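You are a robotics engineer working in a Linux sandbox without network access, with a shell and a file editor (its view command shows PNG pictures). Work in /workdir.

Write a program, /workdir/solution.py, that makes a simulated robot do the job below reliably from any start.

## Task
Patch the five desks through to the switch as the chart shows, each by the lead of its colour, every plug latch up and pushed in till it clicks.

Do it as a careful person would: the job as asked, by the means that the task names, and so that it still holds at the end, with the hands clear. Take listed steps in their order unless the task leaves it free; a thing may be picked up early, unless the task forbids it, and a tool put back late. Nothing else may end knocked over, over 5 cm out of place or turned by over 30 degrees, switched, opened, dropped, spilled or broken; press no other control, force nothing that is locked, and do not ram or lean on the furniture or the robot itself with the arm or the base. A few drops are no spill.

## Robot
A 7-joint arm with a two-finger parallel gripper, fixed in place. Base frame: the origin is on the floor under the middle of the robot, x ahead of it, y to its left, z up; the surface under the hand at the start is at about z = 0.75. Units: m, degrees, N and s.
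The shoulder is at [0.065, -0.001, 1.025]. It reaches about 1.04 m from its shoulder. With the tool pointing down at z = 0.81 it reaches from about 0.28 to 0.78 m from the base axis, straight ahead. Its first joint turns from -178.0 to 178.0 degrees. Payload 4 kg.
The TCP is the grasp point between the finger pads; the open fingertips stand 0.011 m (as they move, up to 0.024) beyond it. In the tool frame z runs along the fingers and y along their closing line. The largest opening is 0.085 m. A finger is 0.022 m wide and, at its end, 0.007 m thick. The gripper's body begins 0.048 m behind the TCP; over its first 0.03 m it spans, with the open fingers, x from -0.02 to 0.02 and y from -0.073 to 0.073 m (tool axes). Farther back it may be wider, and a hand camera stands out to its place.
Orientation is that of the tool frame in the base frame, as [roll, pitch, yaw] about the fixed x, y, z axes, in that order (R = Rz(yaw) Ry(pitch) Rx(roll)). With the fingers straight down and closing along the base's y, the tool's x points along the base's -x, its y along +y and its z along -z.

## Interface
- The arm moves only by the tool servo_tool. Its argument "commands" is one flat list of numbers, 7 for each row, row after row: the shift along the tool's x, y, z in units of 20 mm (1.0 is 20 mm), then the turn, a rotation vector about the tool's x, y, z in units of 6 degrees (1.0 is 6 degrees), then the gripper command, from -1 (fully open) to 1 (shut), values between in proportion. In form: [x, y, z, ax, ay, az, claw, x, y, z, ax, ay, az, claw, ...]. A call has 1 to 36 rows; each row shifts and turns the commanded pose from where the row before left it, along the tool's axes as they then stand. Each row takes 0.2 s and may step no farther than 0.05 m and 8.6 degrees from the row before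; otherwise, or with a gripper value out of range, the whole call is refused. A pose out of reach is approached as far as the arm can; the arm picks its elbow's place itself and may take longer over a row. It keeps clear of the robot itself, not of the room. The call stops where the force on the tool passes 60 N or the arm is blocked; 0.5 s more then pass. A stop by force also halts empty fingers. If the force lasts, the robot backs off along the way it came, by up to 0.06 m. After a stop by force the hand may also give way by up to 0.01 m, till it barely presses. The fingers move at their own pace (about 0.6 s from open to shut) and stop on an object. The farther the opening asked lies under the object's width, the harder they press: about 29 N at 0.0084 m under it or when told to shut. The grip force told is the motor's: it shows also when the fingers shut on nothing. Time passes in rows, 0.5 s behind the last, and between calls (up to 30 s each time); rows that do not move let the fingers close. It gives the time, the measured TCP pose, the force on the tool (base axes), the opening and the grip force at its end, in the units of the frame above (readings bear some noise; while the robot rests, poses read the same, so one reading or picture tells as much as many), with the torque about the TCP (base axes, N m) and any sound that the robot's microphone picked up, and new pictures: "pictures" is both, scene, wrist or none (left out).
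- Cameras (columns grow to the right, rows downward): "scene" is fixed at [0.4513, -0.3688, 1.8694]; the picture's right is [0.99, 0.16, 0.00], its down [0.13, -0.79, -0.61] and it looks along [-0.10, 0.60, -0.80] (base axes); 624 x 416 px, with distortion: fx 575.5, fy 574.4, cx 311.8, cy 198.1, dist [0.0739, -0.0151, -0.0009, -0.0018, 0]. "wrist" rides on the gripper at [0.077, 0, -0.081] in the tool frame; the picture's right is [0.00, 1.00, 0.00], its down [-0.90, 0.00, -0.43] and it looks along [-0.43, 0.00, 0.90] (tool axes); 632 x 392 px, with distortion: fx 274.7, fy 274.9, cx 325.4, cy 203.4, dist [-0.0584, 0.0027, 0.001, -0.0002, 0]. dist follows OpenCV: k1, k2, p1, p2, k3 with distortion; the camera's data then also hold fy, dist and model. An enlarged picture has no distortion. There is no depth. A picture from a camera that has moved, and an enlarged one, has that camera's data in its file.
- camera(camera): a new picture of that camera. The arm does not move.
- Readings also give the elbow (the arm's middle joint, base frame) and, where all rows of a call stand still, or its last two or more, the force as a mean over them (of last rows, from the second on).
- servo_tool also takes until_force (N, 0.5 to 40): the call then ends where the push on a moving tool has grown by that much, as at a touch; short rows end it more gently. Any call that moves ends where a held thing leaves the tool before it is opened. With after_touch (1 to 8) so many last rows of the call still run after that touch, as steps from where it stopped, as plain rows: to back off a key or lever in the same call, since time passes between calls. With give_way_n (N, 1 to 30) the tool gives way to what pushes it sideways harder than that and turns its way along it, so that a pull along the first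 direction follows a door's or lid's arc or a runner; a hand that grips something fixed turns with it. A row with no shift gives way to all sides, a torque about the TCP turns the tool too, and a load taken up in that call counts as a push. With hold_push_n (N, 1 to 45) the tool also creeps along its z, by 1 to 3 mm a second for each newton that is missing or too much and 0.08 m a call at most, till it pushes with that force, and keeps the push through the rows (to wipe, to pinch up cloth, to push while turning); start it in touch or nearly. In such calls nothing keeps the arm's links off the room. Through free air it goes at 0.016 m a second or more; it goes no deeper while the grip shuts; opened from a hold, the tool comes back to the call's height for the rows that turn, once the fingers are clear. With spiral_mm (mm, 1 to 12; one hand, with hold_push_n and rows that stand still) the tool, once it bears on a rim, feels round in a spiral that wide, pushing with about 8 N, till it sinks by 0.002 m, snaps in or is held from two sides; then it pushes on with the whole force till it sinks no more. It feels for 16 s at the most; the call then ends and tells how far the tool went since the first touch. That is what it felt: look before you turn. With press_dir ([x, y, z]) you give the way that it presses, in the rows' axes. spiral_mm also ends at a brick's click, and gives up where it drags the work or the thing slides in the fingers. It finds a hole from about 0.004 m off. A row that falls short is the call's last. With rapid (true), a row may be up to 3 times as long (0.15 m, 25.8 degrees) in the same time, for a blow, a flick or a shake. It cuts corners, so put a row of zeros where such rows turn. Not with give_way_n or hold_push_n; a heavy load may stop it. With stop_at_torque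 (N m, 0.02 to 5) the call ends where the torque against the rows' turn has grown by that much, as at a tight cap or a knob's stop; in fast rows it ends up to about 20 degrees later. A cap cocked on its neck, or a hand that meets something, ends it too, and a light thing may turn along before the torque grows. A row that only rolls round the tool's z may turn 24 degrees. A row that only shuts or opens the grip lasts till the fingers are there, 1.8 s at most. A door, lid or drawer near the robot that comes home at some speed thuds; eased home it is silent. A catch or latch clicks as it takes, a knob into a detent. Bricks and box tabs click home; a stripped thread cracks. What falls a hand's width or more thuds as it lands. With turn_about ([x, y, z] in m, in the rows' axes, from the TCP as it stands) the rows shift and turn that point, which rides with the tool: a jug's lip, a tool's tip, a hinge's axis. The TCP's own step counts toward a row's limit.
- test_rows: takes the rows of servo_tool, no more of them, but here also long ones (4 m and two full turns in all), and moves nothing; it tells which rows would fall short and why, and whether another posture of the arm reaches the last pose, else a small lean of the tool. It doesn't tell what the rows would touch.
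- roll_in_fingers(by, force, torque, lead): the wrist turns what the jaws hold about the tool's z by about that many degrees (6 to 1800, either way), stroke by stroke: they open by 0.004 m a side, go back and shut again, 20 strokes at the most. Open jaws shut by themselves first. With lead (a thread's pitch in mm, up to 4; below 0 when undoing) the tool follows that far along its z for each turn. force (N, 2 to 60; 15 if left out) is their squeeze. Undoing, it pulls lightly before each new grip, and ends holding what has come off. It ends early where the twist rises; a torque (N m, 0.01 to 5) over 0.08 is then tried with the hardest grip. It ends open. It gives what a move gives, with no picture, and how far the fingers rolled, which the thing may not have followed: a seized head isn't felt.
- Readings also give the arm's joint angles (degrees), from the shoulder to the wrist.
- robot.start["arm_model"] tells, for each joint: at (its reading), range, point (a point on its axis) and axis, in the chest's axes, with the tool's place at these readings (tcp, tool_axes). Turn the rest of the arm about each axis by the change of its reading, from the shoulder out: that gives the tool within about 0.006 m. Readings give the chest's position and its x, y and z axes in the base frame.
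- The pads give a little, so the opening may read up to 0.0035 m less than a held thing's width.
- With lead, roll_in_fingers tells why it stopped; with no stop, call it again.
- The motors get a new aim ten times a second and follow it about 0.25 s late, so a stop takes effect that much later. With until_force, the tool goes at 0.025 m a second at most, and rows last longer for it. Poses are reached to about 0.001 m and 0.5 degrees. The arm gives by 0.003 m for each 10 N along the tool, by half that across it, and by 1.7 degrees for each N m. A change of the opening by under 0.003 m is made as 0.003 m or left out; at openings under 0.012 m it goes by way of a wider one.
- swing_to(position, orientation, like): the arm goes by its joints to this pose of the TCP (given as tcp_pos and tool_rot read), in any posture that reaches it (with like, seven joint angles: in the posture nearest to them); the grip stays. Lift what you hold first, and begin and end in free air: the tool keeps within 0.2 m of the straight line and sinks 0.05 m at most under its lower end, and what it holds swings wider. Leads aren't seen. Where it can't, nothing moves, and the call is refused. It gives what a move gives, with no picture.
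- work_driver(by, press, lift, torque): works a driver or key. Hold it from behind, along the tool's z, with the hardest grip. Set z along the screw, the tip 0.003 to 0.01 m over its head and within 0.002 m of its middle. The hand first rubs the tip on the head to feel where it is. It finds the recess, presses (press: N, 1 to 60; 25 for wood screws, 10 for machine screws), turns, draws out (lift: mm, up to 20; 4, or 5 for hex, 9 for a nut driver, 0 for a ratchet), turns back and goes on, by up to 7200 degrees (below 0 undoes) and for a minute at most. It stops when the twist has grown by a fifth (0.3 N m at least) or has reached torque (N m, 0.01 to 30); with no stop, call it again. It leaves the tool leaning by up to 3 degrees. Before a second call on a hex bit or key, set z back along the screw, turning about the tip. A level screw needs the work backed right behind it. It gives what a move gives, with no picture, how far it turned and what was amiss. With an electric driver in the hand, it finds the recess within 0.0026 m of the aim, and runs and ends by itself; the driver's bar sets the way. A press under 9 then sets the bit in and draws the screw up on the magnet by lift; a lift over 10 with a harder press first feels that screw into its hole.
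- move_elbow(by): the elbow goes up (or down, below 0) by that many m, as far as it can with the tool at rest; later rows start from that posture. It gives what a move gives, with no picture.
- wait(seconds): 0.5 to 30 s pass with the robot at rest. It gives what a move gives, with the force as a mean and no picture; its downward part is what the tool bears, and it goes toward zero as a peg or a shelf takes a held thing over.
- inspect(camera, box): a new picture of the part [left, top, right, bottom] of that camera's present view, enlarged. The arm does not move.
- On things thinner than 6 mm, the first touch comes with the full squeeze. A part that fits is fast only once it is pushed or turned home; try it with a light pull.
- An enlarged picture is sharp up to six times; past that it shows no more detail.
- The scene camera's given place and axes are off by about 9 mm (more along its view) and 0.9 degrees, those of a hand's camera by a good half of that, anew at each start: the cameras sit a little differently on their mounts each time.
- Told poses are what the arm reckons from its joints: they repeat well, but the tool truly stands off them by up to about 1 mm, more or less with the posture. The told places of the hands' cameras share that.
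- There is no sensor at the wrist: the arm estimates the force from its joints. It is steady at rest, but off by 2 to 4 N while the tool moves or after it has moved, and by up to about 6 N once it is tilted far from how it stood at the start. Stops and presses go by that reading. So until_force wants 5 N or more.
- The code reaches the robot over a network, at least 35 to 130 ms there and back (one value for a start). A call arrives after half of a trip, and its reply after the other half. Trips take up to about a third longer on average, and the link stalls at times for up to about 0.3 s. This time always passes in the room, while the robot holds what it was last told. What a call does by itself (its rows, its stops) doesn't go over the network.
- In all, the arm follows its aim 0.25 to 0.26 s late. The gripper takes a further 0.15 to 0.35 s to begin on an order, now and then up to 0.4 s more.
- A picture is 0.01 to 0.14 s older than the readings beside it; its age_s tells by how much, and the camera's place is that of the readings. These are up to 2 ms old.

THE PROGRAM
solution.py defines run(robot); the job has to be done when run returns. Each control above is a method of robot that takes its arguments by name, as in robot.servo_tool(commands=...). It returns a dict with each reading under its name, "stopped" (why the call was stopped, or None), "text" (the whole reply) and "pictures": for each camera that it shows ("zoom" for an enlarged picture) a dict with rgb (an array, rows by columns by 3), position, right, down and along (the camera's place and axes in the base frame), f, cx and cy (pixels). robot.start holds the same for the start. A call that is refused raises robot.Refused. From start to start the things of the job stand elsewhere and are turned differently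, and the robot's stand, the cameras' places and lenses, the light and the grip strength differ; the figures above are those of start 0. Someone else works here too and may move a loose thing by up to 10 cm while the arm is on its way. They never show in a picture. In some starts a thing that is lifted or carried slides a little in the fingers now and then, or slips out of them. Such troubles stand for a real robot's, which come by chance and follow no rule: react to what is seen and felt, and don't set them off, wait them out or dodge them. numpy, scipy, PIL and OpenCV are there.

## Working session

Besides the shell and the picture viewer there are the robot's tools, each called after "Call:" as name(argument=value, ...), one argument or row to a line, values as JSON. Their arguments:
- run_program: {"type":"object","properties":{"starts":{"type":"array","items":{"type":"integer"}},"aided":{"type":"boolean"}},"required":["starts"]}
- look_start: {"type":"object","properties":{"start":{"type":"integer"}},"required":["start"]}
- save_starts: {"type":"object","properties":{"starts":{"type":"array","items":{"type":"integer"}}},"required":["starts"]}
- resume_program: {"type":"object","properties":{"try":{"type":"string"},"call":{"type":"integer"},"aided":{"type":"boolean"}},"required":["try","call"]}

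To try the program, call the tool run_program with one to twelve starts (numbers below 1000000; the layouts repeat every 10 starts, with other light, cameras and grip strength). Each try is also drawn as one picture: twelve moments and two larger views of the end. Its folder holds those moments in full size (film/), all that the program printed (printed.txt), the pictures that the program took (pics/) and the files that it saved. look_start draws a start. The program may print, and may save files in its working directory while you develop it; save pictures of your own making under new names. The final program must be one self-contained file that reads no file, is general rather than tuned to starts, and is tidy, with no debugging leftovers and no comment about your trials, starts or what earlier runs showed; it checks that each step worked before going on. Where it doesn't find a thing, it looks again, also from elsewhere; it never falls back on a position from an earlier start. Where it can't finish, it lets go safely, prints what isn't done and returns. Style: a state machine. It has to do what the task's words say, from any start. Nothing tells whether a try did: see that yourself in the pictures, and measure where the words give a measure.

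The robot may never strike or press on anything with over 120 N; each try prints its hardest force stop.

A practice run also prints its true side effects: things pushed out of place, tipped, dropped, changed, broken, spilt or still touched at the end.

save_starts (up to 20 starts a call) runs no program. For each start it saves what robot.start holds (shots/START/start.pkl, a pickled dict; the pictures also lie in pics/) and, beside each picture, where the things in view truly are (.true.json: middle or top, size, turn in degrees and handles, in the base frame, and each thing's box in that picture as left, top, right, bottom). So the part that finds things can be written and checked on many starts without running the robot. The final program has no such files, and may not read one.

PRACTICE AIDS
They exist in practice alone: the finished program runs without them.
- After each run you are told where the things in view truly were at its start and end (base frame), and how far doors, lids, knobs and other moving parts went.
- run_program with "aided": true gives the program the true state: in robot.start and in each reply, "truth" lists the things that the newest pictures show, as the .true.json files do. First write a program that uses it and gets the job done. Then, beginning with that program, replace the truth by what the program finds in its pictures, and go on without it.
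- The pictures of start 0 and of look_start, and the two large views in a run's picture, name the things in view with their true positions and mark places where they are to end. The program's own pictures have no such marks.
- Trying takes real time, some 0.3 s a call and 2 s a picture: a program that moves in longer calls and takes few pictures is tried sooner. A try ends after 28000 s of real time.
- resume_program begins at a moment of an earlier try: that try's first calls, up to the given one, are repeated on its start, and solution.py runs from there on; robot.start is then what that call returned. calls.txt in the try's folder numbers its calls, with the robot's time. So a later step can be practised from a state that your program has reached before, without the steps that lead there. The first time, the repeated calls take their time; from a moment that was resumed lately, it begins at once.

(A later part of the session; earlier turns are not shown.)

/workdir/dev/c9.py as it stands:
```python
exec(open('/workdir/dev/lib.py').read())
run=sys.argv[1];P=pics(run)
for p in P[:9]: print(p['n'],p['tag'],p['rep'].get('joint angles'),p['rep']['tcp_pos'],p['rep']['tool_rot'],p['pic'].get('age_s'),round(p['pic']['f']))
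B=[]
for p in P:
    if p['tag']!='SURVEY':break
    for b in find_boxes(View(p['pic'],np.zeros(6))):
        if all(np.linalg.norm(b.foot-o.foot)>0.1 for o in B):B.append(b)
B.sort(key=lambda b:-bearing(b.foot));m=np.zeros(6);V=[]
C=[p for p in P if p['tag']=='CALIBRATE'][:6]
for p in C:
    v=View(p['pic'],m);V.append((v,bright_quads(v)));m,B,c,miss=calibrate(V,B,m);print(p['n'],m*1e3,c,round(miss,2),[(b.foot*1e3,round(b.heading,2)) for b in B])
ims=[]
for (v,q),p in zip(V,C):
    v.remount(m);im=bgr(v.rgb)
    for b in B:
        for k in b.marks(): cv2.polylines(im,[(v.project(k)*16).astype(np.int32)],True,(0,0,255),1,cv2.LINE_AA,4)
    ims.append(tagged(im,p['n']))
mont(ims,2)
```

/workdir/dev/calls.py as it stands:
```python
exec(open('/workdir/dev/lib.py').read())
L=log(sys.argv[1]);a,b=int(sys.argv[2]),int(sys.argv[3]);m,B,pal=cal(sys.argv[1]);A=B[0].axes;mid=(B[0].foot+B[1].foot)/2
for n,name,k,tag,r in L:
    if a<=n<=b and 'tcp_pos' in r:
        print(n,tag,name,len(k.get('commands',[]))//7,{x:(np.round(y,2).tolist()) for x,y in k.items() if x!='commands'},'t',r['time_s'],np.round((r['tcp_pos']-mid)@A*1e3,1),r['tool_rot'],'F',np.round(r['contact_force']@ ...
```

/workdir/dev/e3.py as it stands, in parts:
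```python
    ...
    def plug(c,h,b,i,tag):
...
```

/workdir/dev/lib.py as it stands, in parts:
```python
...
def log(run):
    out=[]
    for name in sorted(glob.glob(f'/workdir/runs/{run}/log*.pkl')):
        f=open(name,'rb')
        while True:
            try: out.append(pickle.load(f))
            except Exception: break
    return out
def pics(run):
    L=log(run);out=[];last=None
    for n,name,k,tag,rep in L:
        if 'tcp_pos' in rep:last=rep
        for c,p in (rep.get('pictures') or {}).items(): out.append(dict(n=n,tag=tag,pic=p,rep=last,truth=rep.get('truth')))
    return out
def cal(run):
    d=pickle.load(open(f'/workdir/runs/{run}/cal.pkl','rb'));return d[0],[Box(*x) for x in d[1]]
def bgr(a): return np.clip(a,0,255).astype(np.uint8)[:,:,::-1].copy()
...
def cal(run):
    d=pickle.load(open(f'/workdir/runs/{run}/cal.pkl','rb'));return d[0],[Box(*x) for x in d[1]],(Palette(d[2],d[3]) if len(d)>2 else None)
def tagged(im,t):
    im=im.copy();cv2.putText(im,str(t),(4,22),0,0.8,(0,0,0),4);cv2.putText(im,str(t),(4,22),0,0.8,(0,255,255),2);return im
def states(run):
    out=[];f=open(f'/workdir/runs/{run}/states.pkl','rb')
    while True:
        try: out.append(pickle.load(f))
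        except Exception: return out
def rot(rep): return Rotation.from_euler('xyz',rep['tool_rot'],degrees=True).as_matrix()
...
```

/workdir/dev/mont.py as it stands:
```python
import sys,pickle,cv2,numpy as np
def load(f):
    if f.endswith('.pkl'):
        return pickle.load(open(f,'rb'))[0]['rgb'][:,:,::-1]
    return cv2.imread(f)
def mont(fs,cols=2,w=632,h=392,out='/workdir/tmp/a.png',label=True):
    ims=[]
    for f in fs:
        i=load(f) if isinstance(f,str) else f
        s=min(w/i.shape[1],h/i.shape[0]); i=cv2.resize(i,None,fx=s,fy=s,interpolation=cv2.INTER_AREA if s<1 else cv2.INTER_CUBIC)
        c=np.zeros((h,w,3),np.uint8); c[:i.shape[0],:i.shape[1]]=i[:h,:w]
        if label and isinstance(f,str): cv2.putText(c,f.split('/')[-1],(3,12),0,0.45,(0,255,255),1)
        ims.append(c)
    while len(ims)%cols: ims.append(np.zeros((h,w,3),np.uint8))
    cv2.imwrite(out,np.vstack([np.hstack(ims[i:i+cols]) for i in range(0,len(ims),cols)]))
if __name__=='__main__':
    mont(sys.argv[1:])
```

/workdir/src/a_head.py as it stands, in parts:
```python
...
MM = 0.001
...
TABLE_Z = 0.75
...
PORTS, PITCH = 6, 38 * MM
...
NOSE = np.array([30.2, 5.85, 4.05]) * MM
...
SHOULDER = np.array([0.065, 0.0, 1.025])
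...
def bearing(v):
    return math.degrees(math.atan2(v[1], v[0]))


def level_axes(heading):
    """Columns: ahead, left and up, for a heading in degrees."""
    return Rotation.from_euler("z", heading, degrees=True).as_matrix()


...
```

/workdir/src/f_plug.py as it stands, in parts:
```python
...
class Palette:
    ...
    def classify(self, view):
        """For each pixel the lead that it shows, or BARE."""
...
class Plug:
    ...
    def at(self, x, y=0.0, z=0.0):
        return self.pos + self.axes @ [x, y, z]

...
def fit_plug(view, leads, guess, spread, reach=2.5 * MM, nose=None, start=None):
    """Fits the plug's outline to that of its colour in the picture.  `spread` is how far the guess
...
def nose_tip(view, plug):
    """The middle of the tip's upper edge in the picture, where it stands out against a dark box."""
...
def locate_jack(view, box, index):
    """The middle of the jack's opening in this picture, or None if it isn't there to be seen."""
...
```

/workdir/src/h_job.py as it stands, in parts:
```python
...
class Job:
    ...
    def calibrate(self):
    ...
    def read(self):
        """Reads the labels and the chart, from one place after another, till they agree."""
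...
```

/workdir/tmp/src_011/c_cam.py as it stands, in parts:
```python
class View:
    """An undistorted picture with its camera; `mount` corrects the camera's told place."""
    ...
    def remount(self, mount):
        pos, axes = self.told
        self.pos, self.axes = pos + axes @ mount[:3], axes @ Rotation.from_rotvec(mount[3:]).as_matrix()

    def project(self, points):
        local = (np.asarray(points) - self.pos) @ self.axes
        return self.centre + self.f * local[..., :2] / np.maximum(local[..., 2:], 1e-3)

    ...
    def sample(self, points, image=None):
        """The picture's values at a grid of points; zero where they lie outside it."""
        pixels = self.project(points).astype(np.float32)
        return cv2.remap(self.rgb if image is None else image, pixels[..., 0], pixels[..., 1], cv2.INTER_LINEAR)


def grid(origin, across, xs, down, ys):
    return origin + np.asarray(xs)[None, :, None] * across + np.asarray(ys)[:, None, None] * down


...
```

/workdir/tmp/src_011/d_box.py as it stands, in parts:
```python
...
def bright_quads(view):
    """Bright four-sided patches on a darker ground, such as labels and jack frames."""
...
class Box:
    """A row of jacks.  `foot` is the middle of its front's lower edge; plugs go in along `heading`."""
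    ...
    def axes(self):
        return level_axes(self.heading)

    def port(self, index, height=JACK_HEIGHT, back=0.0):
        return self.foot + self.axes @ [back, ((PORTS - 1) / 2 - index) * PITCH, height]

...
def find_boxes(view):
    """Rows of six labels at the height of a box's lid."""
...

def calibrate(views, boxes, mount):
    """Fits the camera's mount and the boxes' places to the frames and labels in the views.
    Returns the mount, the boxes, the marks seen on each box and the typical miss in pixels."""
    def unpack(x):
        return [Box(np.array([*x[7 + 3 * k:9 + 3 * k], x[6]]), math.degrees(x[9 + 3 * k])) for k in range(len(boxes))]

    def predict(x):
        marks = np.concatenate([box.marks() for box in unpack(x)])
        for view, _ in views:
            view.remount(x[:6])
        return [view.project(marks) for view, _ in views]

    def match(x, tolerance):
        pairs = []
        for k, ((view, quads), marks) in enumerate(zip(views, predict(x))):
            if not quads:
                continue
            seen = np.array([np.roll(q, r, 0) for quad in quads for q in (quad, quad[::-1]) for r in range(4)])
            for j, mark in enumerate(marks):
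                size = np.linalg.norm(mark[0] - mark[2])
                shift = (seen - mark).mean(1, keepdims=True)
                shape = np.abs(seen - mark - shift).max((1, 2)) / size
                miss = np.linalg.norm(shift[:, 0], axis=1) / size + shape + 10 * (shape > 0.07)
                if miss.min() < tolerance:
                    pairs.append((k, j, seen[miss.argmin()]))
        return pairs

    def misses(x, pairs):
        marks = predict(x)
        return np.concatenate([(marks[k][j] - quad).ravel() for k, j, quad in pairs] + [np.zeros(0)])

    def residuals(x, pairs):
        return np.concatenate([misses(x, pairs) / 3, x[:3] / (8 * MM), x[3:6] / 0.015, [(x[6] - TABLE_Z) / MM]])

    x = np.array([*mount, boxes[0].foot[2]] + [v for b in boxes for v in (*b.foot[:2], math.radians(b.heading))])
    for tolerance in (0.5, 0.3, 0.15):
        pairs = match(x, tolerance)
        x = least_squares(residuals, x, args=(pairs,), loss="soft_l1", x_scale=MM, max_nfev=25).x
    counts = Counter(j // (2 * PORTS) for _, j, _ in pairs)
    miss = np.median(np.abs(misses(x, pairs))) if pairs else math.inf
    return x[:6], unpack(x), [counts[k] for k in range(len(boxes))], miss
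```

```bash
cd /workdir && cat > dev/c9c.py <<'E'
exec(open('/workdir/dev/lib.py').read())
run=sys.argv[1];P=pics(run)
B=[]
for p in P:
    if p['tag']!='SURVEY':break
    for b in find_boxes(View(p['pic'],np.zeros(6))):
        if all(np.linalg.norm(b.foot-o.foot)>0.1 for o in B):B.append(b)
B.sort(key=lambda b:-bearing(b.foot));m=np.zeros(6);V=[]
C=[p for p in P if p['tag']=='CALIBRATE']
for p in C[:2]+C[3:5]:
    v=View(p['pic'],m);V.append((v,bright_quads(v)));m,B,c,miss=calibrate(V,B,m);print(p['n'],m*1e3,c,round(miss,2),[(b.foot*1e3,round(b.heading,2)) for b in B])
marks=np.concatenate([b.marks() for b in B])
for p in C:
    v=View(p['pic'],m);Q=bright_quads(v);seen=np.array([np.roll(q,r,0) for quad in Q for q in (quad,quad[::-1]) for r in range(4)])
    pr=v.project(marks);pairs=[]
    for j,k in enumerate(pr):
        size=np.linalg.norm(k[0]-k[2]);d=np.abs(seen-k).max((1,2))/size
        if d.min()<0.4: pairs.append((j,seen[d.argmin()]))
    def res(x):
        v.remount(m+x);pr=v.project(marks);return np.concatenate([(pr[j]-q).ravel() for j,q in pairs]+[x[:3]/0.01,x[3:]/0.03])
    r=least_squares(res,np.zeros(6),x_scale=1e-3,loss='soft_l1')
    print(p['n'],len(pairs),'before',np.median(np.abs(res(np.zeros(6)))).round(2),'after',np.median(np.abs(r.fun)).round(2),r.x*1e3,p['rep']['joint angles'],p['rep']['contact_force'],p['rep']['torque'],p['pic']['age_s'])
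print([ (t['name'],t.get('centre'),t.get('yaw')) for t in P[0]['truth'] if 'plug' not in t['name']][:6])
E
python3 dev/c9c.py 012_start9
```

```text
6 [-0.03  5.13 -3.96 -7.51  2.71  3.39] [12, 0] 0.24 [(array([665.42, 236.37, 749.91]), 0.08), (array([658.04, -65.16, 749.91]), 0.38)]
8 [-0.53  4.99 -4.42 -7.75  0.5   5.93] [18, 0] 0.27 [(array([665.26, 235.42, 749.91]), -0.19), (array([658.04, -65.16, 749.91]), 0.38)]
12 [-0.63  4.96 -4.63 -8.03  0.85  5.75] [18, 6] 0.26 [(array([665.28, 235.41, 749.91]), -0.17), (array([663.7 , -67.07, 749.91]), -0.27)]
14 [  8.47   2.99  -5.68 -11.16 -38.04  30.14] [18, 18] 0.48 [(array([663.94, 234.58, 750.02]), -2.44), (array([664.56, -65.12, 750.02]), -2.59)]
6 12 before 0.29 after 0.2 [-2.57 -0.05  0.11 -0.56  7.96  1.3 ] [12.4, 28.9, -25.8, 94.0, -141.6, -43.8, -57.0] [0.7, 0.2, 1.0] [-0.09, 0.09, -0.08] 0.021
8 6 before 0.92 after 0.21 [-2.23  0.13 -0.72 -1.82 11.34  2.87] [14.1, 60.5, -47.1, 26.6, -139.6, -100.3, 46.7] [-0.5, 0.1, 0.0] [-0.03, 0.02, 0.1] 0.019
10 6 before 1.08 after 0.16 [-1.61  3.32 -0.34  8.87  9.35 -0.05] [17.7, 55.0, -27.0, 29.7, -152.9, -98.6, -95.1] [-0.9, -0.3, -0.6] [-0.11, -0.07, 0.02] 0.034
12 6 before 0.75 after 0.11 [-1.84  0.69 -1.39  3.13  7.34  5.16] [-20.8, 47.4, -33.0, 51.4, -156.3, -86.7, -94.0] [-2.0, 0.7, 0.9] [-0.14, -0.14, 0.04] 0.044
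14 12 before 0.35 after 0.12 [-1.27  0.03  0.28  0.93  3.91 -0.17] [-47.6, 27.6, -53.3, 110.8, -131.1, -28.2, -37.6] [-0.3, 1.5, 0.1] [-0.11, 0.05, -0.09] 0.021
16 6 before 1.92 after 0.11 [-2.48 -0.21 -0.52 -4.18 14.98  6.97] [-30.0, 55.4, -68.5, 50.2, -132.7, -94.0, 41.4] [-1.2, 1.1, 0.6] [-0.3, -0.15, 0.06] 0.045
20 12 before 1.16 after 0.17 [-3.52 -0.22  0.35 -0.96  7.95 -0.27] [-1.9, 37.0, -49.6, 90.8, -125.4, -52.8, -63.8] [-0.3, 1.0, 0.3] [-0.17, -0.01, -0.04] 0.044
22 6 before 0.78 after 0.22 [-1.76  0.49 -0.84 -0.21 10.03  1.5 ] [12.1, 62.9, -63.4, 27.3, -125.4, -102.7, 47.9] [-3.1, 1.2, 0.2] [-0.24, -0.45, 0.04] 0.035
24 8 before 1.36 after 0.23 [ 0.26  5.28  0.55 15.28  3.28 -5.  ] [13.8, 57.2, -46.3, 30.6, -137.0, -100.4, -95.0] [-0.6, 1.9, -1.4] [-0.37, 0.02, 0.02] 0.028
26 6 before 0.62 after 0.11 [-1.1   1.47 -1.2   4.91  5.25  2.89] [-24.5, 51.4, -47.0, 49.1, -145.3, -90.4, -95.8] [-0.5, -0.3, -1.6] [0.01, -0.05, -0.02] 0.028
28 12 before 1.02 after 0.15 [-0.9  -0.36  0.54  2.28  4.08 -1.14] [-60.0, 38.9, -72.3, 109.4, -118.9, -37.6, -36.6] [0.1, 1.2, -1.1] [-0.13, -0.07, 0.03] 0.018
30 6 before 1.24 after 0.13 [-2.05 -0.27 -0.61 -3.33 13.29  5.49] [-31.0, 59.2, -78.8, 49.5, -124.2, -98.0, 44.8] [-1.2, -0.3, -1.1] [0.02, -0.17, 0.01] 0.014
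34 12 before 1.59 after 0.16 [-3.31 -0.66 -0.15 -0.21  8.27 -0.52] [-11.4, 40.7, -62.0, 93.4, -119.0, -55.1, -60.5] [-1.1, -1.1, 0.4] [0.08, -0.12, 0.14] 0.035
36 6 before 0.67 after 0.22 [-1.72  0.72 -0.65  1.19  9.74  1.13] [11.5, 64.0, -69.8, 28.1, -119.4, -103.9, 51.5] [0.5, -0.7, -0.8] [0.06, 0.16, 0.1] 0.016
38 7 before 1.4 after 0.17 [ 0.22  5.12  0.47 14.8   3.19 -4.23] [12.1, 57.8, -53.4, 32.4, -131.2, -100.5, -92.1] [-1.1, 1.3, 0.3] [-0.21, -0.14, 0.06] 0.035
40 6 before 0.27 after 0.1 [-1.3   2.01 -0.79  6.83  4.86  1.9 ] [-26.4, 54.1, -55.7, 47.8, -137.6, -92.9, -91.7] [-3.1, -0.4, -0.4] [0.03, -0.35, 0.0] 0.021
42 12 before 1.26 after 0.12 [-1.18 -0.64  0.43  2.81  5.64 -1.44] [-63.9, 47.8, -82.7, 108.3, -111.6, -46.4, -35.5] [-1.4, 0.1, -0.2] [-0.04, -0.18, 0.06] 0.022
44 6 before 1.77 after 0.11 [-1.65  0.06 -0.6  -3.36 12.74  4.18] [-30.3, 61.4, -84.1, 47.9, -119.2, -101.6, 47.7] [-0.6, -1.2, -0.8] [0.16, 0.0, 0.07] 0.032
[('yellow patch lead', [0.625, -0.08, 0.753], None), ('blue patch lead', [0.35, -0.108, 0.75], None), ('red patch lead', [0.64, 0.338, 0.753], None), ('green patch lead', [0.503, 0.298, 0.753], None), ('orange patch lead', [0.421, 0.335, 0.753], None), ('patch chart', [0.875, 0.084, 0.883], -90.0)]
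```

```bash
cd /workdir && python3 - <<'E'
import re
s=open('src/d_box.py').read()
a=s.index('def calibrate(')
new='''def calibrate(views, boxes, mount):
    """Fits the camera's mount and the boxes' places to the frames and labels in the views; each view
    may also stand a little off its told pose.  Returns the mount, the boxes, the marks seen on each
    box and the typical miss in pixels."""
    shared = 7 + 3 * len(boxes)

    def unpack(x):
        return [Box(np.array([*x[7 + 3 * k:9 + 3 * k], x[6]]), math.degrees(x[9 + 3 * k])) for k in range(len(boxes))]

    def predict(x):
        marks = np.concatenate([box.marks() for box in unpack(x)])
        for (view, _), own in zip(views, x[shared:].reshape(-1, 6)):
            view.remount(x[:6] + own)
        return [view.project(marks) for view, _ in views]

    def match(x, tolerance):
        pairs = []
        for k, ((view, quads), marks) in enumerate(zip(views, predict(x))):
            if not quads:
                continue
            seen = np.array([np.roll(q, r, 0) for quad in quads for q in (quad, quad[::-1]) for r in range(4)])
            for j, mark in enumerate(marks):
                size = np.linalg.norm(mark[0] - mark[2])
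                shift = (seen - mark).mean(1, keepdims=True)
                shape = np.abs(seen - mark - shift).max((1, 2)) / size
                miss = np.linalg.norm(shift[:, 0], axis=1) / size + shape + 10 * (shape > 0.07)
                if miss.min() < tolerance:
                    pairs.append((k, j, seen[miss.argmin()]))
        return pairs

    def misses(x, pairs):
        marks = predict(x)
        return np.concatenate([(marks[k][j] - quad).ravel() for k, j, quad in pairs] + [np.zeros(0)])

    def residuals(x, pairs):
        seen = misses(x, pairs)
        own = x[shared:].reshape(-1, 6) / np.repeat([0.5 * MM, 0.0015], 3)
        return np.concatenate([seen / (1 + seen ** 2) ** 0.25, x[:3] / (5 * MM), x[3:6] / 0.009, [(x[6] - TABLE_Z) / MM], own.ravel()])

    x = np.array([*mount, boxes[0].foot[2]] + [v for b in boxes for v in (*b.foot[:2], math.radians(b.heading))] + [0] * 6 * len(views))
    for tolerance in (0.5, 0.3, 0.15):
        pairs = match(x, tolerance)
        x = least_squares(residuals, x, args=(pairs,), x_scale=MM, max_nfev=12).x
    counts = Counter(j // (2 * PORTS) for _, j, _ in pairs)
    miss = np.median(np.abs(misses(x, pairs))) if pairs else math.inf
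    return x[:6], unpack(x), [counts[k] for k in range(len(boxes))], miss
'''
open('src/d_box.py','w').write(s[:a]+new)
E
for r in 9 0 1 2; do time python3 dev/c9.py 012_start$r | tail -6 | cut -c1-200; done
python3 - <<'E'
exec(open('/workdir/dev/lib.py').read())
for r in (9,0,1,2):
    P=pics(f'012_start{r}')
    T={}
    for p in P[:10]:
        for t in p['truth']:
            if 'plug' not in t['name'] and 'lead' not in t['name']: T[t['name']]=(t.get('centre'),t.get('yaw'),t.get('top'))
    print(r,T)
E
```

```text
6 [-0.03  4.68 -3.84 -8.42  3.12  3.86] [12, 0] 0.23 [(array([665.5 , 236.55, 749.76]), 0.05), (array([-8428.01, 16140.07,   749.76]), 698.81)]
8 [-0.25  4.52 -4.82 -8.79  0.58  6.49] [18, 0] 0.22 [(array([664.82, 235.54, 749.73]), -0.27), (array([-364821.31, -297944.31,     749.73]), -34352.66)]
10 [ 0.21  3.65 -5.52 -9.4  -0.61  8.69] [24, 0] 0.2 [(array([664.05, 234.95, 749.62]), -0.47), (array([-7290333.96,  3558179.88,      749.62]), -489502.8)]
12 [ 0.21  3.65 -5.52 -9.4  -0.61  8.69] [24, 0] 0.2 [(array([664.05, 234.95, 749.62]), -0.47), (array([7.15e+07, 1.61e+08, 7.50e+02]), -555936.05)]
14 [ 0.21  3.65 -5.52 -9.4  -0.61  8.69] [24, 0] 0.2 [(array([664.05, 234.95, 749.62]), -0.47), (array([5.6e+08, 3.9e+09, 7.5e+02]), 32075197.34)]
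16 [ 0.21  3.65 -5.52 -9.4  -0.61  8.69] [24, 0] 0.2 [(array([664.05, 234.95, 749.62]), -0.47), (array([-3.59e+10, -1.21e+09,  7.50e+02]), -360707254.75)]
10 [ 0.    0.6  -0.5   3.44  1.84  2.22] [12, 0] 0.12 [(array([383.3 , 566.74, 749.97]), 44.84), (array([-878.12, 3195.23,  749.97]), 62.44)]
12 [ 2.88 -3.77 -6.37  5.07  3.05  1.48] [18, 0] 0.09 [(array([375.66, 563.6 , 749.86]), 44.91), (array([-1743.88,  7976.89,   749.86]), 420.92)]
14 [ 3.01 -3.55 -6.56  5.55  3.53  1.45] [24, 0] 0.08 [(array([375.4 , 563.53, 749.99]), 44.92), (array([ 95178.54, -11726.62,    749.99]), -167.51)]
16 [ 3.01 -3.55 -6.56  5.55  3.53  1.45] [24, 0] 0.08 [(array([375.4 , 563.53, 749.99]), 44.92), (array([-417082.03, -721663.62,     749.99]), -134237.19)]
18 [ 3.01 -3.55 -6.56  5.55  3.53  1.45] [24, 0] 0.08 [(array([375.4 , 563.53, 749.99]), 44.92), (array([ 67200683.77, -82807517.68,       749.99]), 2452235.75)]
20 [ 3.01 -3.55 -6.56  5.55  3.53  1.45] [24, 0] 0.08 [(array([375.4 , 563.53, 749.99]), 44.92), (array([6.58e+08, 2.44e+09, 7.50e+02]), 140225025.4)]
8 [-0.02 -3.15  2.6   2.06  1.77  2.15] [12, 0] 0.18 [(array([405.56, 600.37, 750.16]), 44.89), (array([ 640.59, 2840.65,  750.16]), -66.82)]
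10 [-3.09 -1.61  3.84  3.29 -0.56  3.5 ] [18, 0] 0.16 [(array([409.37, 598.97, 750.2 ]), 44.75), (array([-182.71,  195.51,  750.2 ]), 161.37)]
12 [-3.36 -1.31  3.97  4.44  0.09  3.28] [24, 0] 0.14 [(array([409.49, 599.03, 750.14]), 44.78), (array([ 8489.54, 77626.9 ,   750.14]), 556.57)]
14 [-3.36 -1.31  3.97  4.44  0.09  3.28] [24, 0] 0.14 [(array([409.49, 599.03, 750.14]), 44.78), (array([56067.99, 73534.73,   750.14]), -44821.54)]
16 [-3.36 -1.31  3.97  4.44  0.09  3.28] [24, 0] 0.14 [(array([409.49, 599.03, 750.14]), 44.78), (array([ 1394829.83, 12832950.93,      750.14]), 71640.52)]
18 [-3.36 -1.31  3.97  4.44  0.09  3.28] [24, 0] 0.14 [(array([409.49, 599.03, 750.14]), 44.78), (array([-1.20e+08,  3.19e+08,  7.50e+02]), -5292105.44)]
10 [-0.   -6.45  5.3  -0.28  2.91  3.55] [12, 0] 0.16 [(array([407.79, 530.59, 750.33]), 45.18), (array([-881.23, 4825.14,  750.33]), -210.21)]
12 [-2.29 -6.12  5.1   0.83  1.03  4.88] [18, 0] 0.13 [(array([409.67, 528.53, 750.34]), 45.04), (array([  3395.23, -11162.46,    750.34]), -620.73)]
14 [-2.43 -6.09  5.04  1.56  1.78  4.78] [24, 0] 0.12 [(array([409.66, 528.36, 750.32]), 45.06), (array([124665.11, 222532.39,    750.32]), -3631.85)]
16 [-2.43 -6.09  5.04  1.56  1.78  4.78] [24, 0] 0.12 [(array([409.66, 528.36, 750.32]), 45.06), (array([-2396708.79,  3340394.85,      750.32]), 18048.8)]
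18 [-2.43 -6.09  5.04  1.56  1.78  4.78] [24, 0] 0.12 [(array([409.66, 528.36, 750.32]), 45.06), (array([27625882.41, 21248105.55,      750.32]), -2514964.1)]
20 [-2.43 -6.09  5.04  1.56  1.78  4.78] [24, 0] 0.12 [(array([409.66, 528.36, 750.32]), 45.06), (array([-5.89e+08, -5.86e+08,  7.50e+02]), -15165283.09)]
9 {'patch chart': ([0.875, 0.084, 0.883], -90.0, None)}
0 {'patch chart': ([0.615, 0.625, 0.883], -45.0, None)}
1 {'patch chart': ([0.682, 0.622, 0.883], -46.0, None)}
2 {'patch chart': ([0.672, 0.562, 0.883], -45.0, None)}/workdir/dev/c9.py:17: RuntimeWarning: invalid value encountered in cast
  for k in b.marks(): cv2.polylines(im,[(v.project(k)*16).astype(np.int32)],True,(0,0,255),1,cv2.LINE_AA,4)

real	0m2.454s
user	0m3.375s
sys	0m0.091s
/workdir/dev/c9.py:17: RuntimeWarning: invalid value encountered in cast
  for k in b.marks(): cv2.polylines(im,[(v.project(k)*16).astype(np.int32)],True,(0,0,255),1,cv2.LINE_AA,4)

real	0m2.573s
user	0m3.305s
sys	0m0.183s
/workdir/dev/c9.py:17: RuntimeWarning: invalid value encountered in cast
  for k in b.marks(): cv2.polylines(im,[(v.project(k)*16).astype(np.int32)],True,(0,0,255),1,cv2.LINE_AA,4)

real	0m2.873s
user	0m3.517s
sys	0m0.224s
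/workdir/dev/c9.py:17: RuntimeWarning: invalid value encountered in cast
  for k in b.marks(): cv2.polylines(im,[(v.project(k)*16).astype(np.int32)],True,(0,0,255),1,cv2.LINE_AA,4)

real	0m3.068s
user	0m3.631s
sys	0m0.284s
```

```bash
cd /workdir && python3 - <<'E'
s=open('src/d_box.py').read()
s=s.replace('''        own = x[shared:].reshape(-1, 6) / np.repeat([0.5 * MM, 0.0015], 3)
        return np.concatenate([seen / (1 + seen ** 2) ** 0.25, x[:3] / (5 * MM), x[3:6] / 0.009, [(x[6] - TABLE_Z) / MM], own.ravel()])

    x = np.array([*mount, boxes[0].foot[2]] + [v for b in boxes for v in (*b.foot[:2], math.radians(b.heading))] + [0] * 6 * len(views))
''','''        return np.concatenate([seen / (1 + seen ** 2) ** 0.25, (x - usual) / spread])

    places = [v for box in boxes for v in (*box.foot[:2], math.radians(box.heading))]
    usual = np.array([0] * 6 + [TABLE_Z] + places + [0] * 6 * len(views))
    spread = np.array([5 * MM] * 3 + [0.009] * 3 + [MM] + [0.1] * len(places) + ([0.5 * MM] * 3 + [0.0015] * 3) * len(views))
    x = np.concatenate([mount, usual[6:]])
''')
open('src/d_box.py','w').write(s)
E
for r in 9 0 1 2; do python3 dev/c9.py 012_start$r | tail -4 | cut -c1-200; done
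```

```text
10 [ 0.2   3.65 -5.52 -9.4  -0.59  8.67] [24, 0] 0.2 [(array([664.05, 234.95, 749.62]), -0.47), (array([658.04, -65.16, 749.62]), 0.38)]
12 [ 0.06  3.77 -5.6  -9.12  0.01  8.41] [24, 6] 0.18 [(array([664.03, 234.96, 749.59]), -0.44), (array([664.41, -66.02, 749.59]), -0.43)]
14 [ 0.07  3.1  -5.69 -9.85 -1.02  8.81] [24, 18] 0.16 [(array([663.84, 234.8 , 749.61]), -0.48), (array([664.27, -65.01, 749.61]), -0.43)]
16 [  0.1    3.22  -5.49 -10.2   -0.29   9.02] [24, 24] 0.15 [(array([663.99, 234.94, 749.52]), -0.48), (array([664.76, -65.42, 749.52]), -0.45)]
14 [ 3.01 -3.55 -6.56  5.55  3.53  1.45] [24, 0] 0.08 [(array([375.4 , 563.53, 749.99]), 44.92), (array([595.96, 352.82, 749.99]), 45.04)]
16 [ 2.99 -3.36 -6.62  6.15  3.61  1.43] [24, 6] 0.08 [(array([375.38, 563.52, 749.97]), 44.92), (array([587.  , 350.65, 749.97]), 44.93)]
18 [ 3.04 -3.33 -6.7   5.97  3.63  2.18] [24, 18] 0.1 [(array([375.35, 563.56, 750.04]), 44.87), (array([587.23, 350.68, 750.04]), 44.9)]
20 [ 3.07 -3.37 -6.71  5.99  3.55  2.16] [24, 24] 0.08 [(array([375.33, 563.54, 750.  ]), 44.87), (array([587.16, 350.73, 750.  ]), 44.9)]
12 [-3.36 -1.31  3.97  4.44  0.09  3.28] [24, 0] 0.14 [(array([409.49, 599.03, 750.14]), 44.78), (array([625.03, 389.7 , 750.14]), 45.19)]
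14 [-3.49 -1.12  3.94  5.08  0.65  3.02] [24, 5] 0.14 [(array([409.48, 599.03, 750.11]), 44.81), (array([621.67, 387.06, 750.11]), 44.85)]
16 [-3.63 -1.24  4.05  4.8   1.21  2.55] [24, 17] 0.14 [(array([409.51, 599.05, 750.12]), 44.85), (array([621.58, 386.88, 750.12]), 44.86)]
18 [-3.44 -1.14  4.11  5.11  0.59  2.88] [24, 23] 0.14 [(array([409.51, 599.08, 750.09]), 44.81), (array([621.7 , 386.9 , 750.09]), 44.82)]
14 [-2.43 -6.09  5.04  1.56  1.78  4.78] [24, 0] 0.12 [(array([409.66, 528.36, 750.32]), 45.06), (array([627.02, 322.5 , 750.32]), 45.49)]
16 [-2.48 -5.92  5.    2.1   2.    4.67] [24, 6] 0.11 [(array([409.65, 528.35, 750.3 ]), 45.07), (array([621.73, 316.32, 750.3 ]), 45.05)]
18 [-2.48 -6.11  5.05  1.28  1.9   5.64] [24, 18] 0.12 [(array([409.67, 528.38, 750.3 ]), 45.01), (array([621.82, 316.14, 750.3 ]), 45.02)]
20 [-2.39 -6.07  5.08  1.41  1.64  5.72] [24, 24] 0.11 [(array([409.66, 528.39, 750.28]), 45.0), (array([621.87, 316.17, 750.28]), 45.02)]
```

```bash
cd /workdir && cat > dev/al2.py <<'E'
exec(open('/workdir/dev/lib.py').read())
def recal(P):
    B=[]
    for p in P:
        if p['tag']!='SURVEY':break
        for b in find_boxes(View(p['pic'],np.zeros(6))):
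            if all(np.linalg.norm(b.foot-o.foot)>0.1 for o in B):B.append(b)
    B.sort(key=lambda b:-bearing(b.foot));m=np.zeros(6);V=[]
    for p in [p for p in P if p['tag']=='CALIBRATE'][:6]:
        v=View(p['pic'],m);V.append((v,bright_quads(v)));m,B,c,miss=calibrate(V,B,m)
    return m,B
for run in sys.argv[1:]:
    P=pics(run);L=log(run);S=states(run);m0,B0,pal=cal(run);m1,B1=recal(P);print(run)
    for i,st in enumerate(S):
        if st[1]!='ALIGN' or S[i-1][1]!='CARRY':continue
        p=[q for q in P if q['n']==st[0]+1][0];R=rot(p['rep']);pos=np.array(p['rep']['tcp_pos'])
        l,b,k,_,_=[s for s in st[3] if s[4]][0]
        seq=[];j=i
        while S[j][1] in('ALIGN','ENTER'):seq.append(S[j][1][0]);j+=1
        if S[j][1]!='PUSH':print(st[0],'no push');continue
        fin=[r for n,nm,kw,tag,r in L if n==S[j][0]][0];Rf=rot(fin);pf=np.array(fin['tcp_pos'])
        end=[r for n,nm,kw,tag,r in L if n==S[j+1][0]+1][0]
        out=[]
        for m,B in((m0,B0),(m1,B1)):
            held=st[2]['held'];guess=Plug(l,pos+R@held[0],R@held[1]);v=View(p['pic'],m);leads=pal.classify(v)
            spread=np.array([0.8*MM,1*MM,2*MM,0.005,0.1,0.005])
            rough=fit_plug(v,leads,guess,2*spread,reach=6*MM);nose=nose_tip(v,rough);plug=fit_plug(v,leads,guess,spread,nose=nose,start=rough)
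            jack=locate_jack(v,B[b],k)
            if jack is None: out.append('nojack');continue
            tip=R.T@(plug.at(NOSE[0])-pos)
            e=(pf+Rf@tip-jack)@B[b].axes*1e3
            pitch=np.degrees(Rotation.from_matrix(guess.axes.T@plug.axes).as_rotvec()[1])
            out.append(f'in {e.round(1)} d {((plug.pos-guess.pos)@guess.axes*1e3).round(1)} p{pitch:.0f} j{((jack-B[b].port(k))@B[b].axes*1e3).round(1)[1:]}')
        print(st[0],b,k,''.join(seq).ljust(6),' | '.join(out),(np.array(fin['contact_force'])@B[b].axes).round(0))
E
python3 dev/al2.py 012_start0 012_start1 012_start2
```

```text
012_start0
38 1 1 AEEAEAE in [5.3 0.3 0.8] d [-0.1  0.4 -1.8] p1 j[ 0.1 -0.5] | in [4.9 0.4 1.3] d [-0.1  0.8 -2.1] p0 j[ 0.2 -0.7] [-1. -0.  0.]
103 0 0 AEE    in [11.3 -0.2 -0.1] d [ 0.1 -0.5 -0.4] p0 j[-0.2 -0.2] | in [11.1  0.   0.1] d [ 0.1 -0.1 -0.7] p0 j[ 0.  -0.3] [ 0. -0.  0.]
132 0 2 AE     in [ 5.1 -0.1  0.4] d [ 0.3 -0.1  0.1] p0 j[-0.3 -0.3] | in [ 5.2 -0.   0.4] d [ 0.3  0.3 -0.1] p0 j[ 0.  -0.2] [ 4.  2. -1.]
157 1 3 AEE    in [ 7.5 -0.1  0.1] d [ 0.2 -0.  -0.3] p-0 j[ 0.1 -0.5] | in [7.4 0.  0.2] d [ 0.2  0.3 -0.5] p-0 j[ 0.2 -0.5] [-1.  2.  1.]
188 0 3 AEE    in [-0.4  0.   8.3] d [1.5 0.1 5.4] p-4 j[-0.3 -0.5] | in [-0.2  0.2  8.3] d [1.5 0.5 5.2] p-4 j[ 0.  -0.2] [-1. -1.  1.]
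218 1 2 AEE    in [ 7.9  0.  -0.2] d [ 0.3  0.1 -0.7] p-0 j[ 0.2 -0.1] | in [7.6 0.1 0. ] d [ 0.3  0.5 -0.9] p-0 j[ 0.3 -0.2] [-0.  0. -0.]
272 0 5 AE     in [ 3.3 -0.5 -0. ] d [ 0.3 -0.6  0.8] p7 j[-0.5 -0.8] | in [ 3.8 -0.5 -0.3] d [ 0.3 -0.2  0.6] p7 j[-0.2 -0.4] [3. 1. 1.]
358 no push
408 1 5 AE     in [ 8.5 -0.3 -0.6] d [ 1.1 -0.2  4.8] p15 j[ 0.  -0.4] | in [ 8.7 -0.1 -0.5] d [1.  0.2 4.6] p15 j[ 0.1 -0.2] [3. 1. 2.]
435 1 0 AE     in [7.7 0.  0.1] d [ 0.1 -0.1 -0.3] p0 j[ 0.  -0.1] | in [7.1 0.1 0.5] d [ 0.1  0.3 -0.5] p0 j[ 0.1 -0.4] [4. 2. 2.]
460 0 1 AE     in [ 4.9 -0.   0.2] d [ 0.1 -0.3 -0.6] p0 j[-0.4 -0.2] | in [4.8 0.  0.2] d [ 0.   0.  -0.9] p0 j[-0.1 -0.1] [ 4. -1.  1.]
012_start1
36 0 2 AE     in [5.4 0.2 0.1] d [-0.   0.4 -0.4] p-3 j[ 0.4 -0.5] | in [5.3 0.2 0. ] d [ 0.   0.4 -0.4] p-3 j[ 0.3 -0.3] [3. 0. 1.]
62 1 3 AEE    in [ 5.   0.  -0.3] d [ 0.2  0.4 -0.4] p-0 j[ 0.4 -0.3] | in [ 5.1  0.1 -0.3] d [ 0.2  0.3 -0.4] p-0 j[ 0.3 -0.1] [ 2. -1.  0.]
90 1 1 AE     in [7.9 0.3 0.2] d [ 0.2  0.6 -0.6] p-1 j[ 0.3 -0.7] | in [8.  0.3 0.2] d [ 0.2  0.6 -0.6] p-1 j[ 0.3 -0.5] [ 2. -1.  2.]
115 0 0 AEE    in [ 6.5  0.4 -0.1] d [ 0.1  0.5 -1. ] p-0 j[ 0.4 -0.8] | in [ 6.5  0.4 -0.2] d [ 0.2  0.5 -0.9] p-0 j[ 0.4 -0.6] [-3. -1.  3.]
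210 0 3 AEE    in [7.4 0.1 0.1] d [ 0.4  0.3 -0.4] p-4 j[ 0.4 -0.6] | in [7.3 0.  0.1] d [ 0.4  0.2 -0.4] p-4 j[ 0.4 -0.4] [-2. -0.  2.]
241 1 2 AEE    in [ 8.5 -0.  -1.3] d [-0.6  0.7 -2.3] p-2 j[ 0.5 -0.6] | in [ 8.6  0.  -1.4] d [-0.6  0.7 -2.3] p-2 j[ 0.4 -0.3] [-2. -1.  1.]
274 1 0 AE     in [7.2 0.3 0.4] d [ 0.1  0.7 -0.8] p-3 j[ 0.5 -0.7] | in [7.3 0.3 0.4] d [ 0.1  0.6 -0.7] p-3 j[ 0.5 -0.5] [ 1. -2.  1.]
299 0 1 AEE    in [7.9 0.4 0.2] d [ 0.2  0.4 -0.5] p-0 j[ 0.4 -0.6] | in [7.8 0.5 0.3] d [ 0.2  0.4 -0.5] p-0 j[ 0.3 -0.5] [-2. -1.  3.]
351 0 5 AE     in [ 8.   0.2 -0.5] d [-0.1  0.7 -0.9] p-1 j[ 0.3 -0.1] | in [ 8.   0.2 -0.4] d [-0.1  0.7 -0.9] p-1 j[0.3 0. ] [2. 1. 2.]
012_start2
57 1 1 AE     in [ 8.  -0.1 -0.1] d [ 0.2 -0.  -0.1] p-0 j[0.3 0. ] | in [ 7.6 -0.1  0.2] d [ 0.1  0.3 -0.2] p-0 j[ 0.4 -0.2] [ 2. -0. -1.]
128 0 2 AE     in [ 5.9  0.1 -0.1] d [0.4 0.1 0. ] p3 j[ 0.3 -0.2] | in [ 5.8  0.2 -0.2] d [ 0.3  0.4 -0.1] p3 j[ 0.5 -0.1] [ 3.  0. -2.]
185 1 3 AE     in [ 5.8 -0.2  0.5] d [0.4 0.1 0.5] p-1 j[ 0.3 -0.2] | in [ 5.7 -0.2  0.4] d [0.3 0.4 0.3] p-1 j[ 0.4 -0.1] [4. 1. 1.]
221 0 3 AEE    in [-1.9 -0.2 13.8] d [1.1 0.6 6.5] p-16 j[ 0.1 -0.1] | in [-1.8 -0.1 13.7] d [1.1 0.9 6.3] p-16 j[0.4 0. ] [-8.  1.  2.]
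282 0 3 AE     in [ 8.4  0.2 -0. ] d [ 0.2  0.  -0.7] p0 j[ 0.3 -0.4] | in [ 8.5  0.3 -0.2] d [ 0.1  0.4 -0.9] p0 j[ 0.6 -0.2] [-0.  2. -0.]
307 1 2 AE     in [10.  -0.3 -0.9] d [ 0.4 -0.2  2.3] p-14 j[0.2 0.5] | in [ 9.7 -0.1 -0.7] d [0.3 0.2 2.2] p-14 j[0.3 0.4] [ 4.  0. -1.]
345 1 0 AE     in [ 5.  -0.2 -0.3] d [0.3 0.1 0.1] p0 j[0.6 0.3] | in [ 4.4 -0.   0.1] d [ 0.2  0.4 -0.1] p0 j[0.6 0. ] [ 1.  0. -1.]
385 0 1 AE     in [ 6.7  0.2 -0.1] d [0.4 0.1 0.1] p0 j[0.2 0.2] | in [6.5 0.3 0. ] d [ 0.3  0.5 -0.1] p-0 j[0.5 0.1] [ 4.  2. -2.]
```

```bash
cd /workdir && grep -E "met|spiral|carried" runs/012_start1/printed.txt | head -50; python3 dev/calls.py 012_start1 60 72 | cut -c1-260;  python3 dev/calls.py 012_start1 114 122 | cut -c1-260
```

```text
    [36] carried [-0.5661  0.1396  0.    ] 0.0140
    [39] met 0.0054
    [62] carried [ 0.8 -2.6  0.3] 0.0140
    [65] met 0.0004
    [68] met 0.0046
    [90] carried [-0.5 -0.1  3.2] 0.0140
    [93] met 0.0079
    [115] carried [ 1.3 -1.9  0.7] 0.0140
    [118] met 0.0002
    [121] met 0.0004
    [122] spiral 0.0064
   [146] STOP stopped in row 1: the arm was blocked (hand on something outside); the commanded pose is now the measured one
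    [210] carried [ 1.  -0.8  1.3] 0.0140
    [213] met 0.0005
    [216] met -0.0008
    [217] spiral 0.0069
    [241] carried [-1.2 -0.4  2.7] 0.0140
    [244] met 0.0024
    [247] met -0.0004
    [248] spiral 0.0063
    [274] carried [-0.8 -1.1  2.8] 0.0140
    [277] met 0.0072
    [299] carried [-0.8 -0.8  2.3] 0.0140
    [302] met 0.0001
    [305] met 0.0006
    [306] spiral 0.0078
    [351] carried [-1.9 -0.5  1.4] 0.0140
    [354] met 0.0080
60 CARRY servo_tool 6 {} t 100.0 [-79.2  73.2  99.1] [-180.0, 0.1, 130.9] F [-0.5 -0.4  3.4] T [0.19, -0.03, -0.02] gap 0.014 41.8 q [40.8, 53.1, -30.1, 66.4, -154.0, -66.9, -120.0]  
61 CARRY servo_tool 18 {} t 104.2 [ -51.  -168.8   98.3] [179.8, 0.0, -135.5] F [0.7 0.6 1.7] T [-0.1, -0.1, -0.04] gap 0.014 41.8 q [14.1, 63.1, -50.4, 55.3, -135.5, -77.9, -9.9]  
62 CARRY servo_tool 6 {} t 106.0 [ -50.2 -168.8   48.8] [179.8, 0.0, -135.0] F [ 0.8 -2.6  0.3] T [0.25, 0.26, 0.0] gap 0.014 41.4 q [13.9, 66.5, -49.1, 57.9, -133.6, -72.7, -11.0]  
64 ENTER servo_tool 4 {} t 107.6 [ -36.8 -168.4   49.1] [179.8, 0.0, -135.0] F [-1.7 -1.4  1.6] T [0.31, -0.08, -0.11] gap 0.014 41.9 q [15.5, 67.9, -49.0, 53.6, -133.7, -74.6, -9.6]  
65 ENTER servo_tool 6 {'until_force': 6.0} t 109.0 [ -31.2 -168.4   48.9] [179.8, -0.4, -135.0] F [ 0.1 -1.1  2.8] T [0.15, 0.05, -0.09] gap 0.014 41.8 q [16.5, 68.8, -48.9, 50.9, -133.7, -76.1, -8.6]  stopped in row 4: the force on the tool changed by as much
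66 ENTER servo_tool 1 {} t 109.8 [ -35.7 -169.4   49. ] [179.8, -0.3, -135.0] F [ 0.1 -1.6  1.8] T [0.11, 0.21, -0.11] gap 0.014 41.9 q [15.8, 68.3, -49.0, 52.5, -133.7, -75.4, -9.1]  
67 ENTER servo_tool 2 {} t 110.8 [ -36.  -169.1   48.8] [-179.9, 0.0, -135.0] F [ 0.1 -1.9  2.4] T [0.34, 0.29, -0.12] gap 0.014 41.4 q [15.7, 67.9, -48.9, 53.5, -133.5, -74.6, -9.7]  
68 ENTER servo_tool 6 {'until_force': 6.0} t 112.3 [ -26.8 -168.8   48.9] [-179.8, 0.0, -135.1] F [ 2.1 -0.8  0.5] T [0.04, -0.13, -0.12] gap 0.014 42.3 q [16.9, 68.9, -48.8, 50.4, -133.4, -75.9, -8.7]  stopped in row 4: the force on the tool changed by as muc
69 PUSH servo_tool 9 {'hold_push_n': 17, 'press_dir': [-1.0, -0.0, -0.0]} t 114.7 [ -19.  -169.    49.2] [-179.8, -0.7, -135.0] F [-13.1  -2.    5. ] T [0.26, 0.1, -0.11] gap 0.014 42.2 q [18.5, 70.4, -48.6, 45.7, -133.6, -78.6, -6.9] snap 
70 PUSH servo_tool 5 {'hold_push_n': 17, 'press_dir': [-1.0, -0.0, -0.01]} t 116.2 [ -18.3 -169.    49.2] [-179.9, -0.8, -135.0] F [-16.3  -1.5   6. ] T [0.29, 0.09, -0.09] gap 0.014 41.6 q [18.7, 70.6, -48.7, 45.1, -133.6, -78.9, -6.6]  
71 RELEASE servo_tool 1 {} t 117.9 [ -18.2 -169.1   49.3] [-179.8, -0.8, -135.0] F [-1.9 -2.2  1. ] T [0.36, 0.01, -0.11] gap 0.0216 0.0 q [18.6, 70.5, -48.7, 45.4, -133.6, -78.8, -6.7]  
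72 RELEASE servo_tool 1 {} t 118.7 [ -15.3 -168.7   53.4] [-179.9, -0.1, -135.5] F [-0.8 -0.3  2.4] T [0.17, -0.07, -0.02] gap 0.0216 0.0 q [18.5, 70.1, -48.8, 45.6, -133.6, -78.3, -7.3]  
114 CARRY servo_tool 16 {} t 178.5 [-51.3 245.1  99.9] [-180.0, 0.0, -134.9] F [-1.1 -1.1  1.2] T [0.22, -0.06, -0.11] gap 0.014 41.7 q [56.4, 67.7, -47.3, 39.6, -136.9, -83.8, -39.4]  
115 CARRY servo_tool 6 {} t 180.3 [-51.1 244.9  47.5] [180.0, 0.0, -135.4] F [ 1.3 -1.9  0.7] T [0.08, 0.33, 0.08] gap 0.014 42.4 q [55.6, 70.8, -46.6, 43.2, -135.5, -78.1, -41.5]  
117 ENTER servo_tool 4 {} t 181.9 [-37.5 244.6  47.9] [180.0, 0.0, -135.4] F [-0.6 -1.6  3.2] T [0.16, 0.05, -0.06] gap 0.014 41.9 q [56.8, 72.6, -46.5, 37.7, -135.4, -80.5, -38.9]  
118 ENTER servo_tool 6 {'until_force': 6.0} t 183.2 [-32.6 245.5  48.3] [-180.0, -0.2, -135.3] F [-0.2 -0.9  1. ] T [0.21, 0.2, -0.03] gap 0.014 41.5 q [57.5, 73.5, -46.5, 34.7, -135.4, -82.0, -37.4]  stopped in row 4: the force on the tool changed by as much 
119 ENTER servo_tool 1 {} t 184.0 [-37.4 244.1  48. ] [180.0, -0.2, -135.4] F [0.7 0.1 2.3] T [0.07, 0.14, -0.14] gap 0.014 41.6 q [56.9, 72.8, -46.6, 37.2, -135.4, -80.9, -38.6]  
120 ENTER servo_tool 2 {} t 185.0 [-37.5 244.5  47.5] [-180.0, -0.2, -135.3] F [0.8 0.6 2.4] T [-0.04, 0.09, -0.14] gap 0.014 41.5 q [56.9, 72.8, -46.6, 37.1, -135.4, -80.9, -38.6]  
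121 ENTER servo_tool 6 {'until_force': 6.0} t 186.3 [-32.1 245.2  48.2] [-180.0, -0.2, -135.3] F [-0.1  0.4  2. ] T [-0.02, 0.01, 0.01] gap 0.014 42.2 q [57.5, 73.6, -46.6, 34.7, -135.4, -82.0, -37.5]  stopped in row 3: the force on the tool changed by as much
122 ENTER servo_tool 10 {'hold_push_n': 15, 'press_dir': [-1.0, 0.0, -0.0], 'spiral_mm': 4} t 191.2 [-24.8 245.3  50.1] [-179.7, -4.0, -135.0] F [-2.9 -1.4  2.7] T [0.33, -0.05, -0.12] gap 0.014 41.8 q [62.4, 79.3, -46.9, 16.3, -135.9, -93.1, -29.2]  stopped i
```

```bash
cd /workdir && cat dev/lay.py; ls shots | head -30; python3 - <<'E'
exec(open('/workdir/dev/lib.py').read())
for s in range(20):
    T=json.load(open(sorted(glob.glob(f'/workdir/shots/{s}/pics/*scene*.true.json'))[0]))
    T=T if isinstance(T,list) else T.get('things',T)
    c=[t for t in T if 'chart' in t['name']]
    st=pickle.load(open(f'/workdir/shots/{s}/start.pkl','rb'))
    if not c: print(s,'no chart');continue
    c=c[0];h=c['yaw']+90;A=level_axes(h);mid=np.array(c['centre'])-A[:,0]*0.211
    sh=np.array(st['arm_model']['joints'][0]['point']) if 'joints' in st['arm_model'] else None
    print(s,h,mid[:2],[round(float(np.linalg.norm((mid+A@[-0.016,y,0]-SHOULDER)[:2])),3) for y in (0.245,0.207,0.055,-0.055,-0.245)],sh,st['chest position'])
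E
```

```text
exec(open('/workdir/dev/lib.py').read())
ims=[]
for s in range(10):
    st=pickle.load(open(f'/workdir/shots/{s}/start.pkl','rb'))
    v=View(st['pictures']['scene'],np.zeros(6))
    T=json.load(open(f'/workdir/shots/{s}/pics/000_scene.true.json'))['things']
    pl=[t for t in T if 'plug' in t['name']]
    c=np.mean([t['centre'] for t in pl],0)
    h=bearing(c)
    A=level_axes(h)
    g=grid(c,-A[:,1],np.arange(-0.42,0.42,0.0015),-A[:,0],np.arange(-0.25,0.25,0.0015))
    ims.append(tagged(bgr(v.sample(g)*1.3),s))
mont(ims,3,560,334)
0
1
10
11
12
13
14
15
16
17
18
19
2
3
4
5
6
7
8
9
0 no chart
1 no chart
2 no chart
3 no chart
4 no chart
5 no chart
6 45.0 [0.44 0.42] [0.616, 0.6, 0.558, 0.552, 0.592] None [-0.0001, -0.0001, 1.0247]
7 no chart
8 no chart
9 no chart
10 45.0 [0.47 0.48] [0.673, 0.657, 0.613, 0.604, 0.634] None [-0.0002, -0.0, 1.0247]
11 no chart
12 45.0 [0.52 0.41] [0.636, 0.625, 0.6, 0.606, 0.66] None [-0.0001, 0.0, 1.0248]
13 no chart
14 no chart
15 no chart
16 45.0 [0.44 0.42] [0.616, 0.6, 0.558, 0.552, 0.592] None [0.0001, 0.0, 1.0249]
17 no chart
18 no chart
19 no chart
```

```bash
cd /workdir && python3 - <<'E'
exec(open('/workdir/dev/lib.py').read())
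ims=[]
for s in range(10):
    st=pickle.load(open(f'/workdir/shots/{s}/start.pkl','rb'))
    v=View(st['pictures']['scene'],np.zeros(6))
    g=grid(np.array([0,0,0.78]),np.array([0,-1.,0]),np.arange(-0.95,0.45,0.003),np.array([-1.,0,0]),np.arange(-1.0,0.1,0.003))
    im=bgr(v.sample(g)*1.3)
    for r in (0.6,0.71): cv2.circle(im,(int(0.95/0.003),int((1.0-0.065)/0.003)),int(r/0.003),(0,255,0),1)
    ims.append(tagged(im,s))
mont(ims,4,467,367)
E
```

```text
(no output)
```

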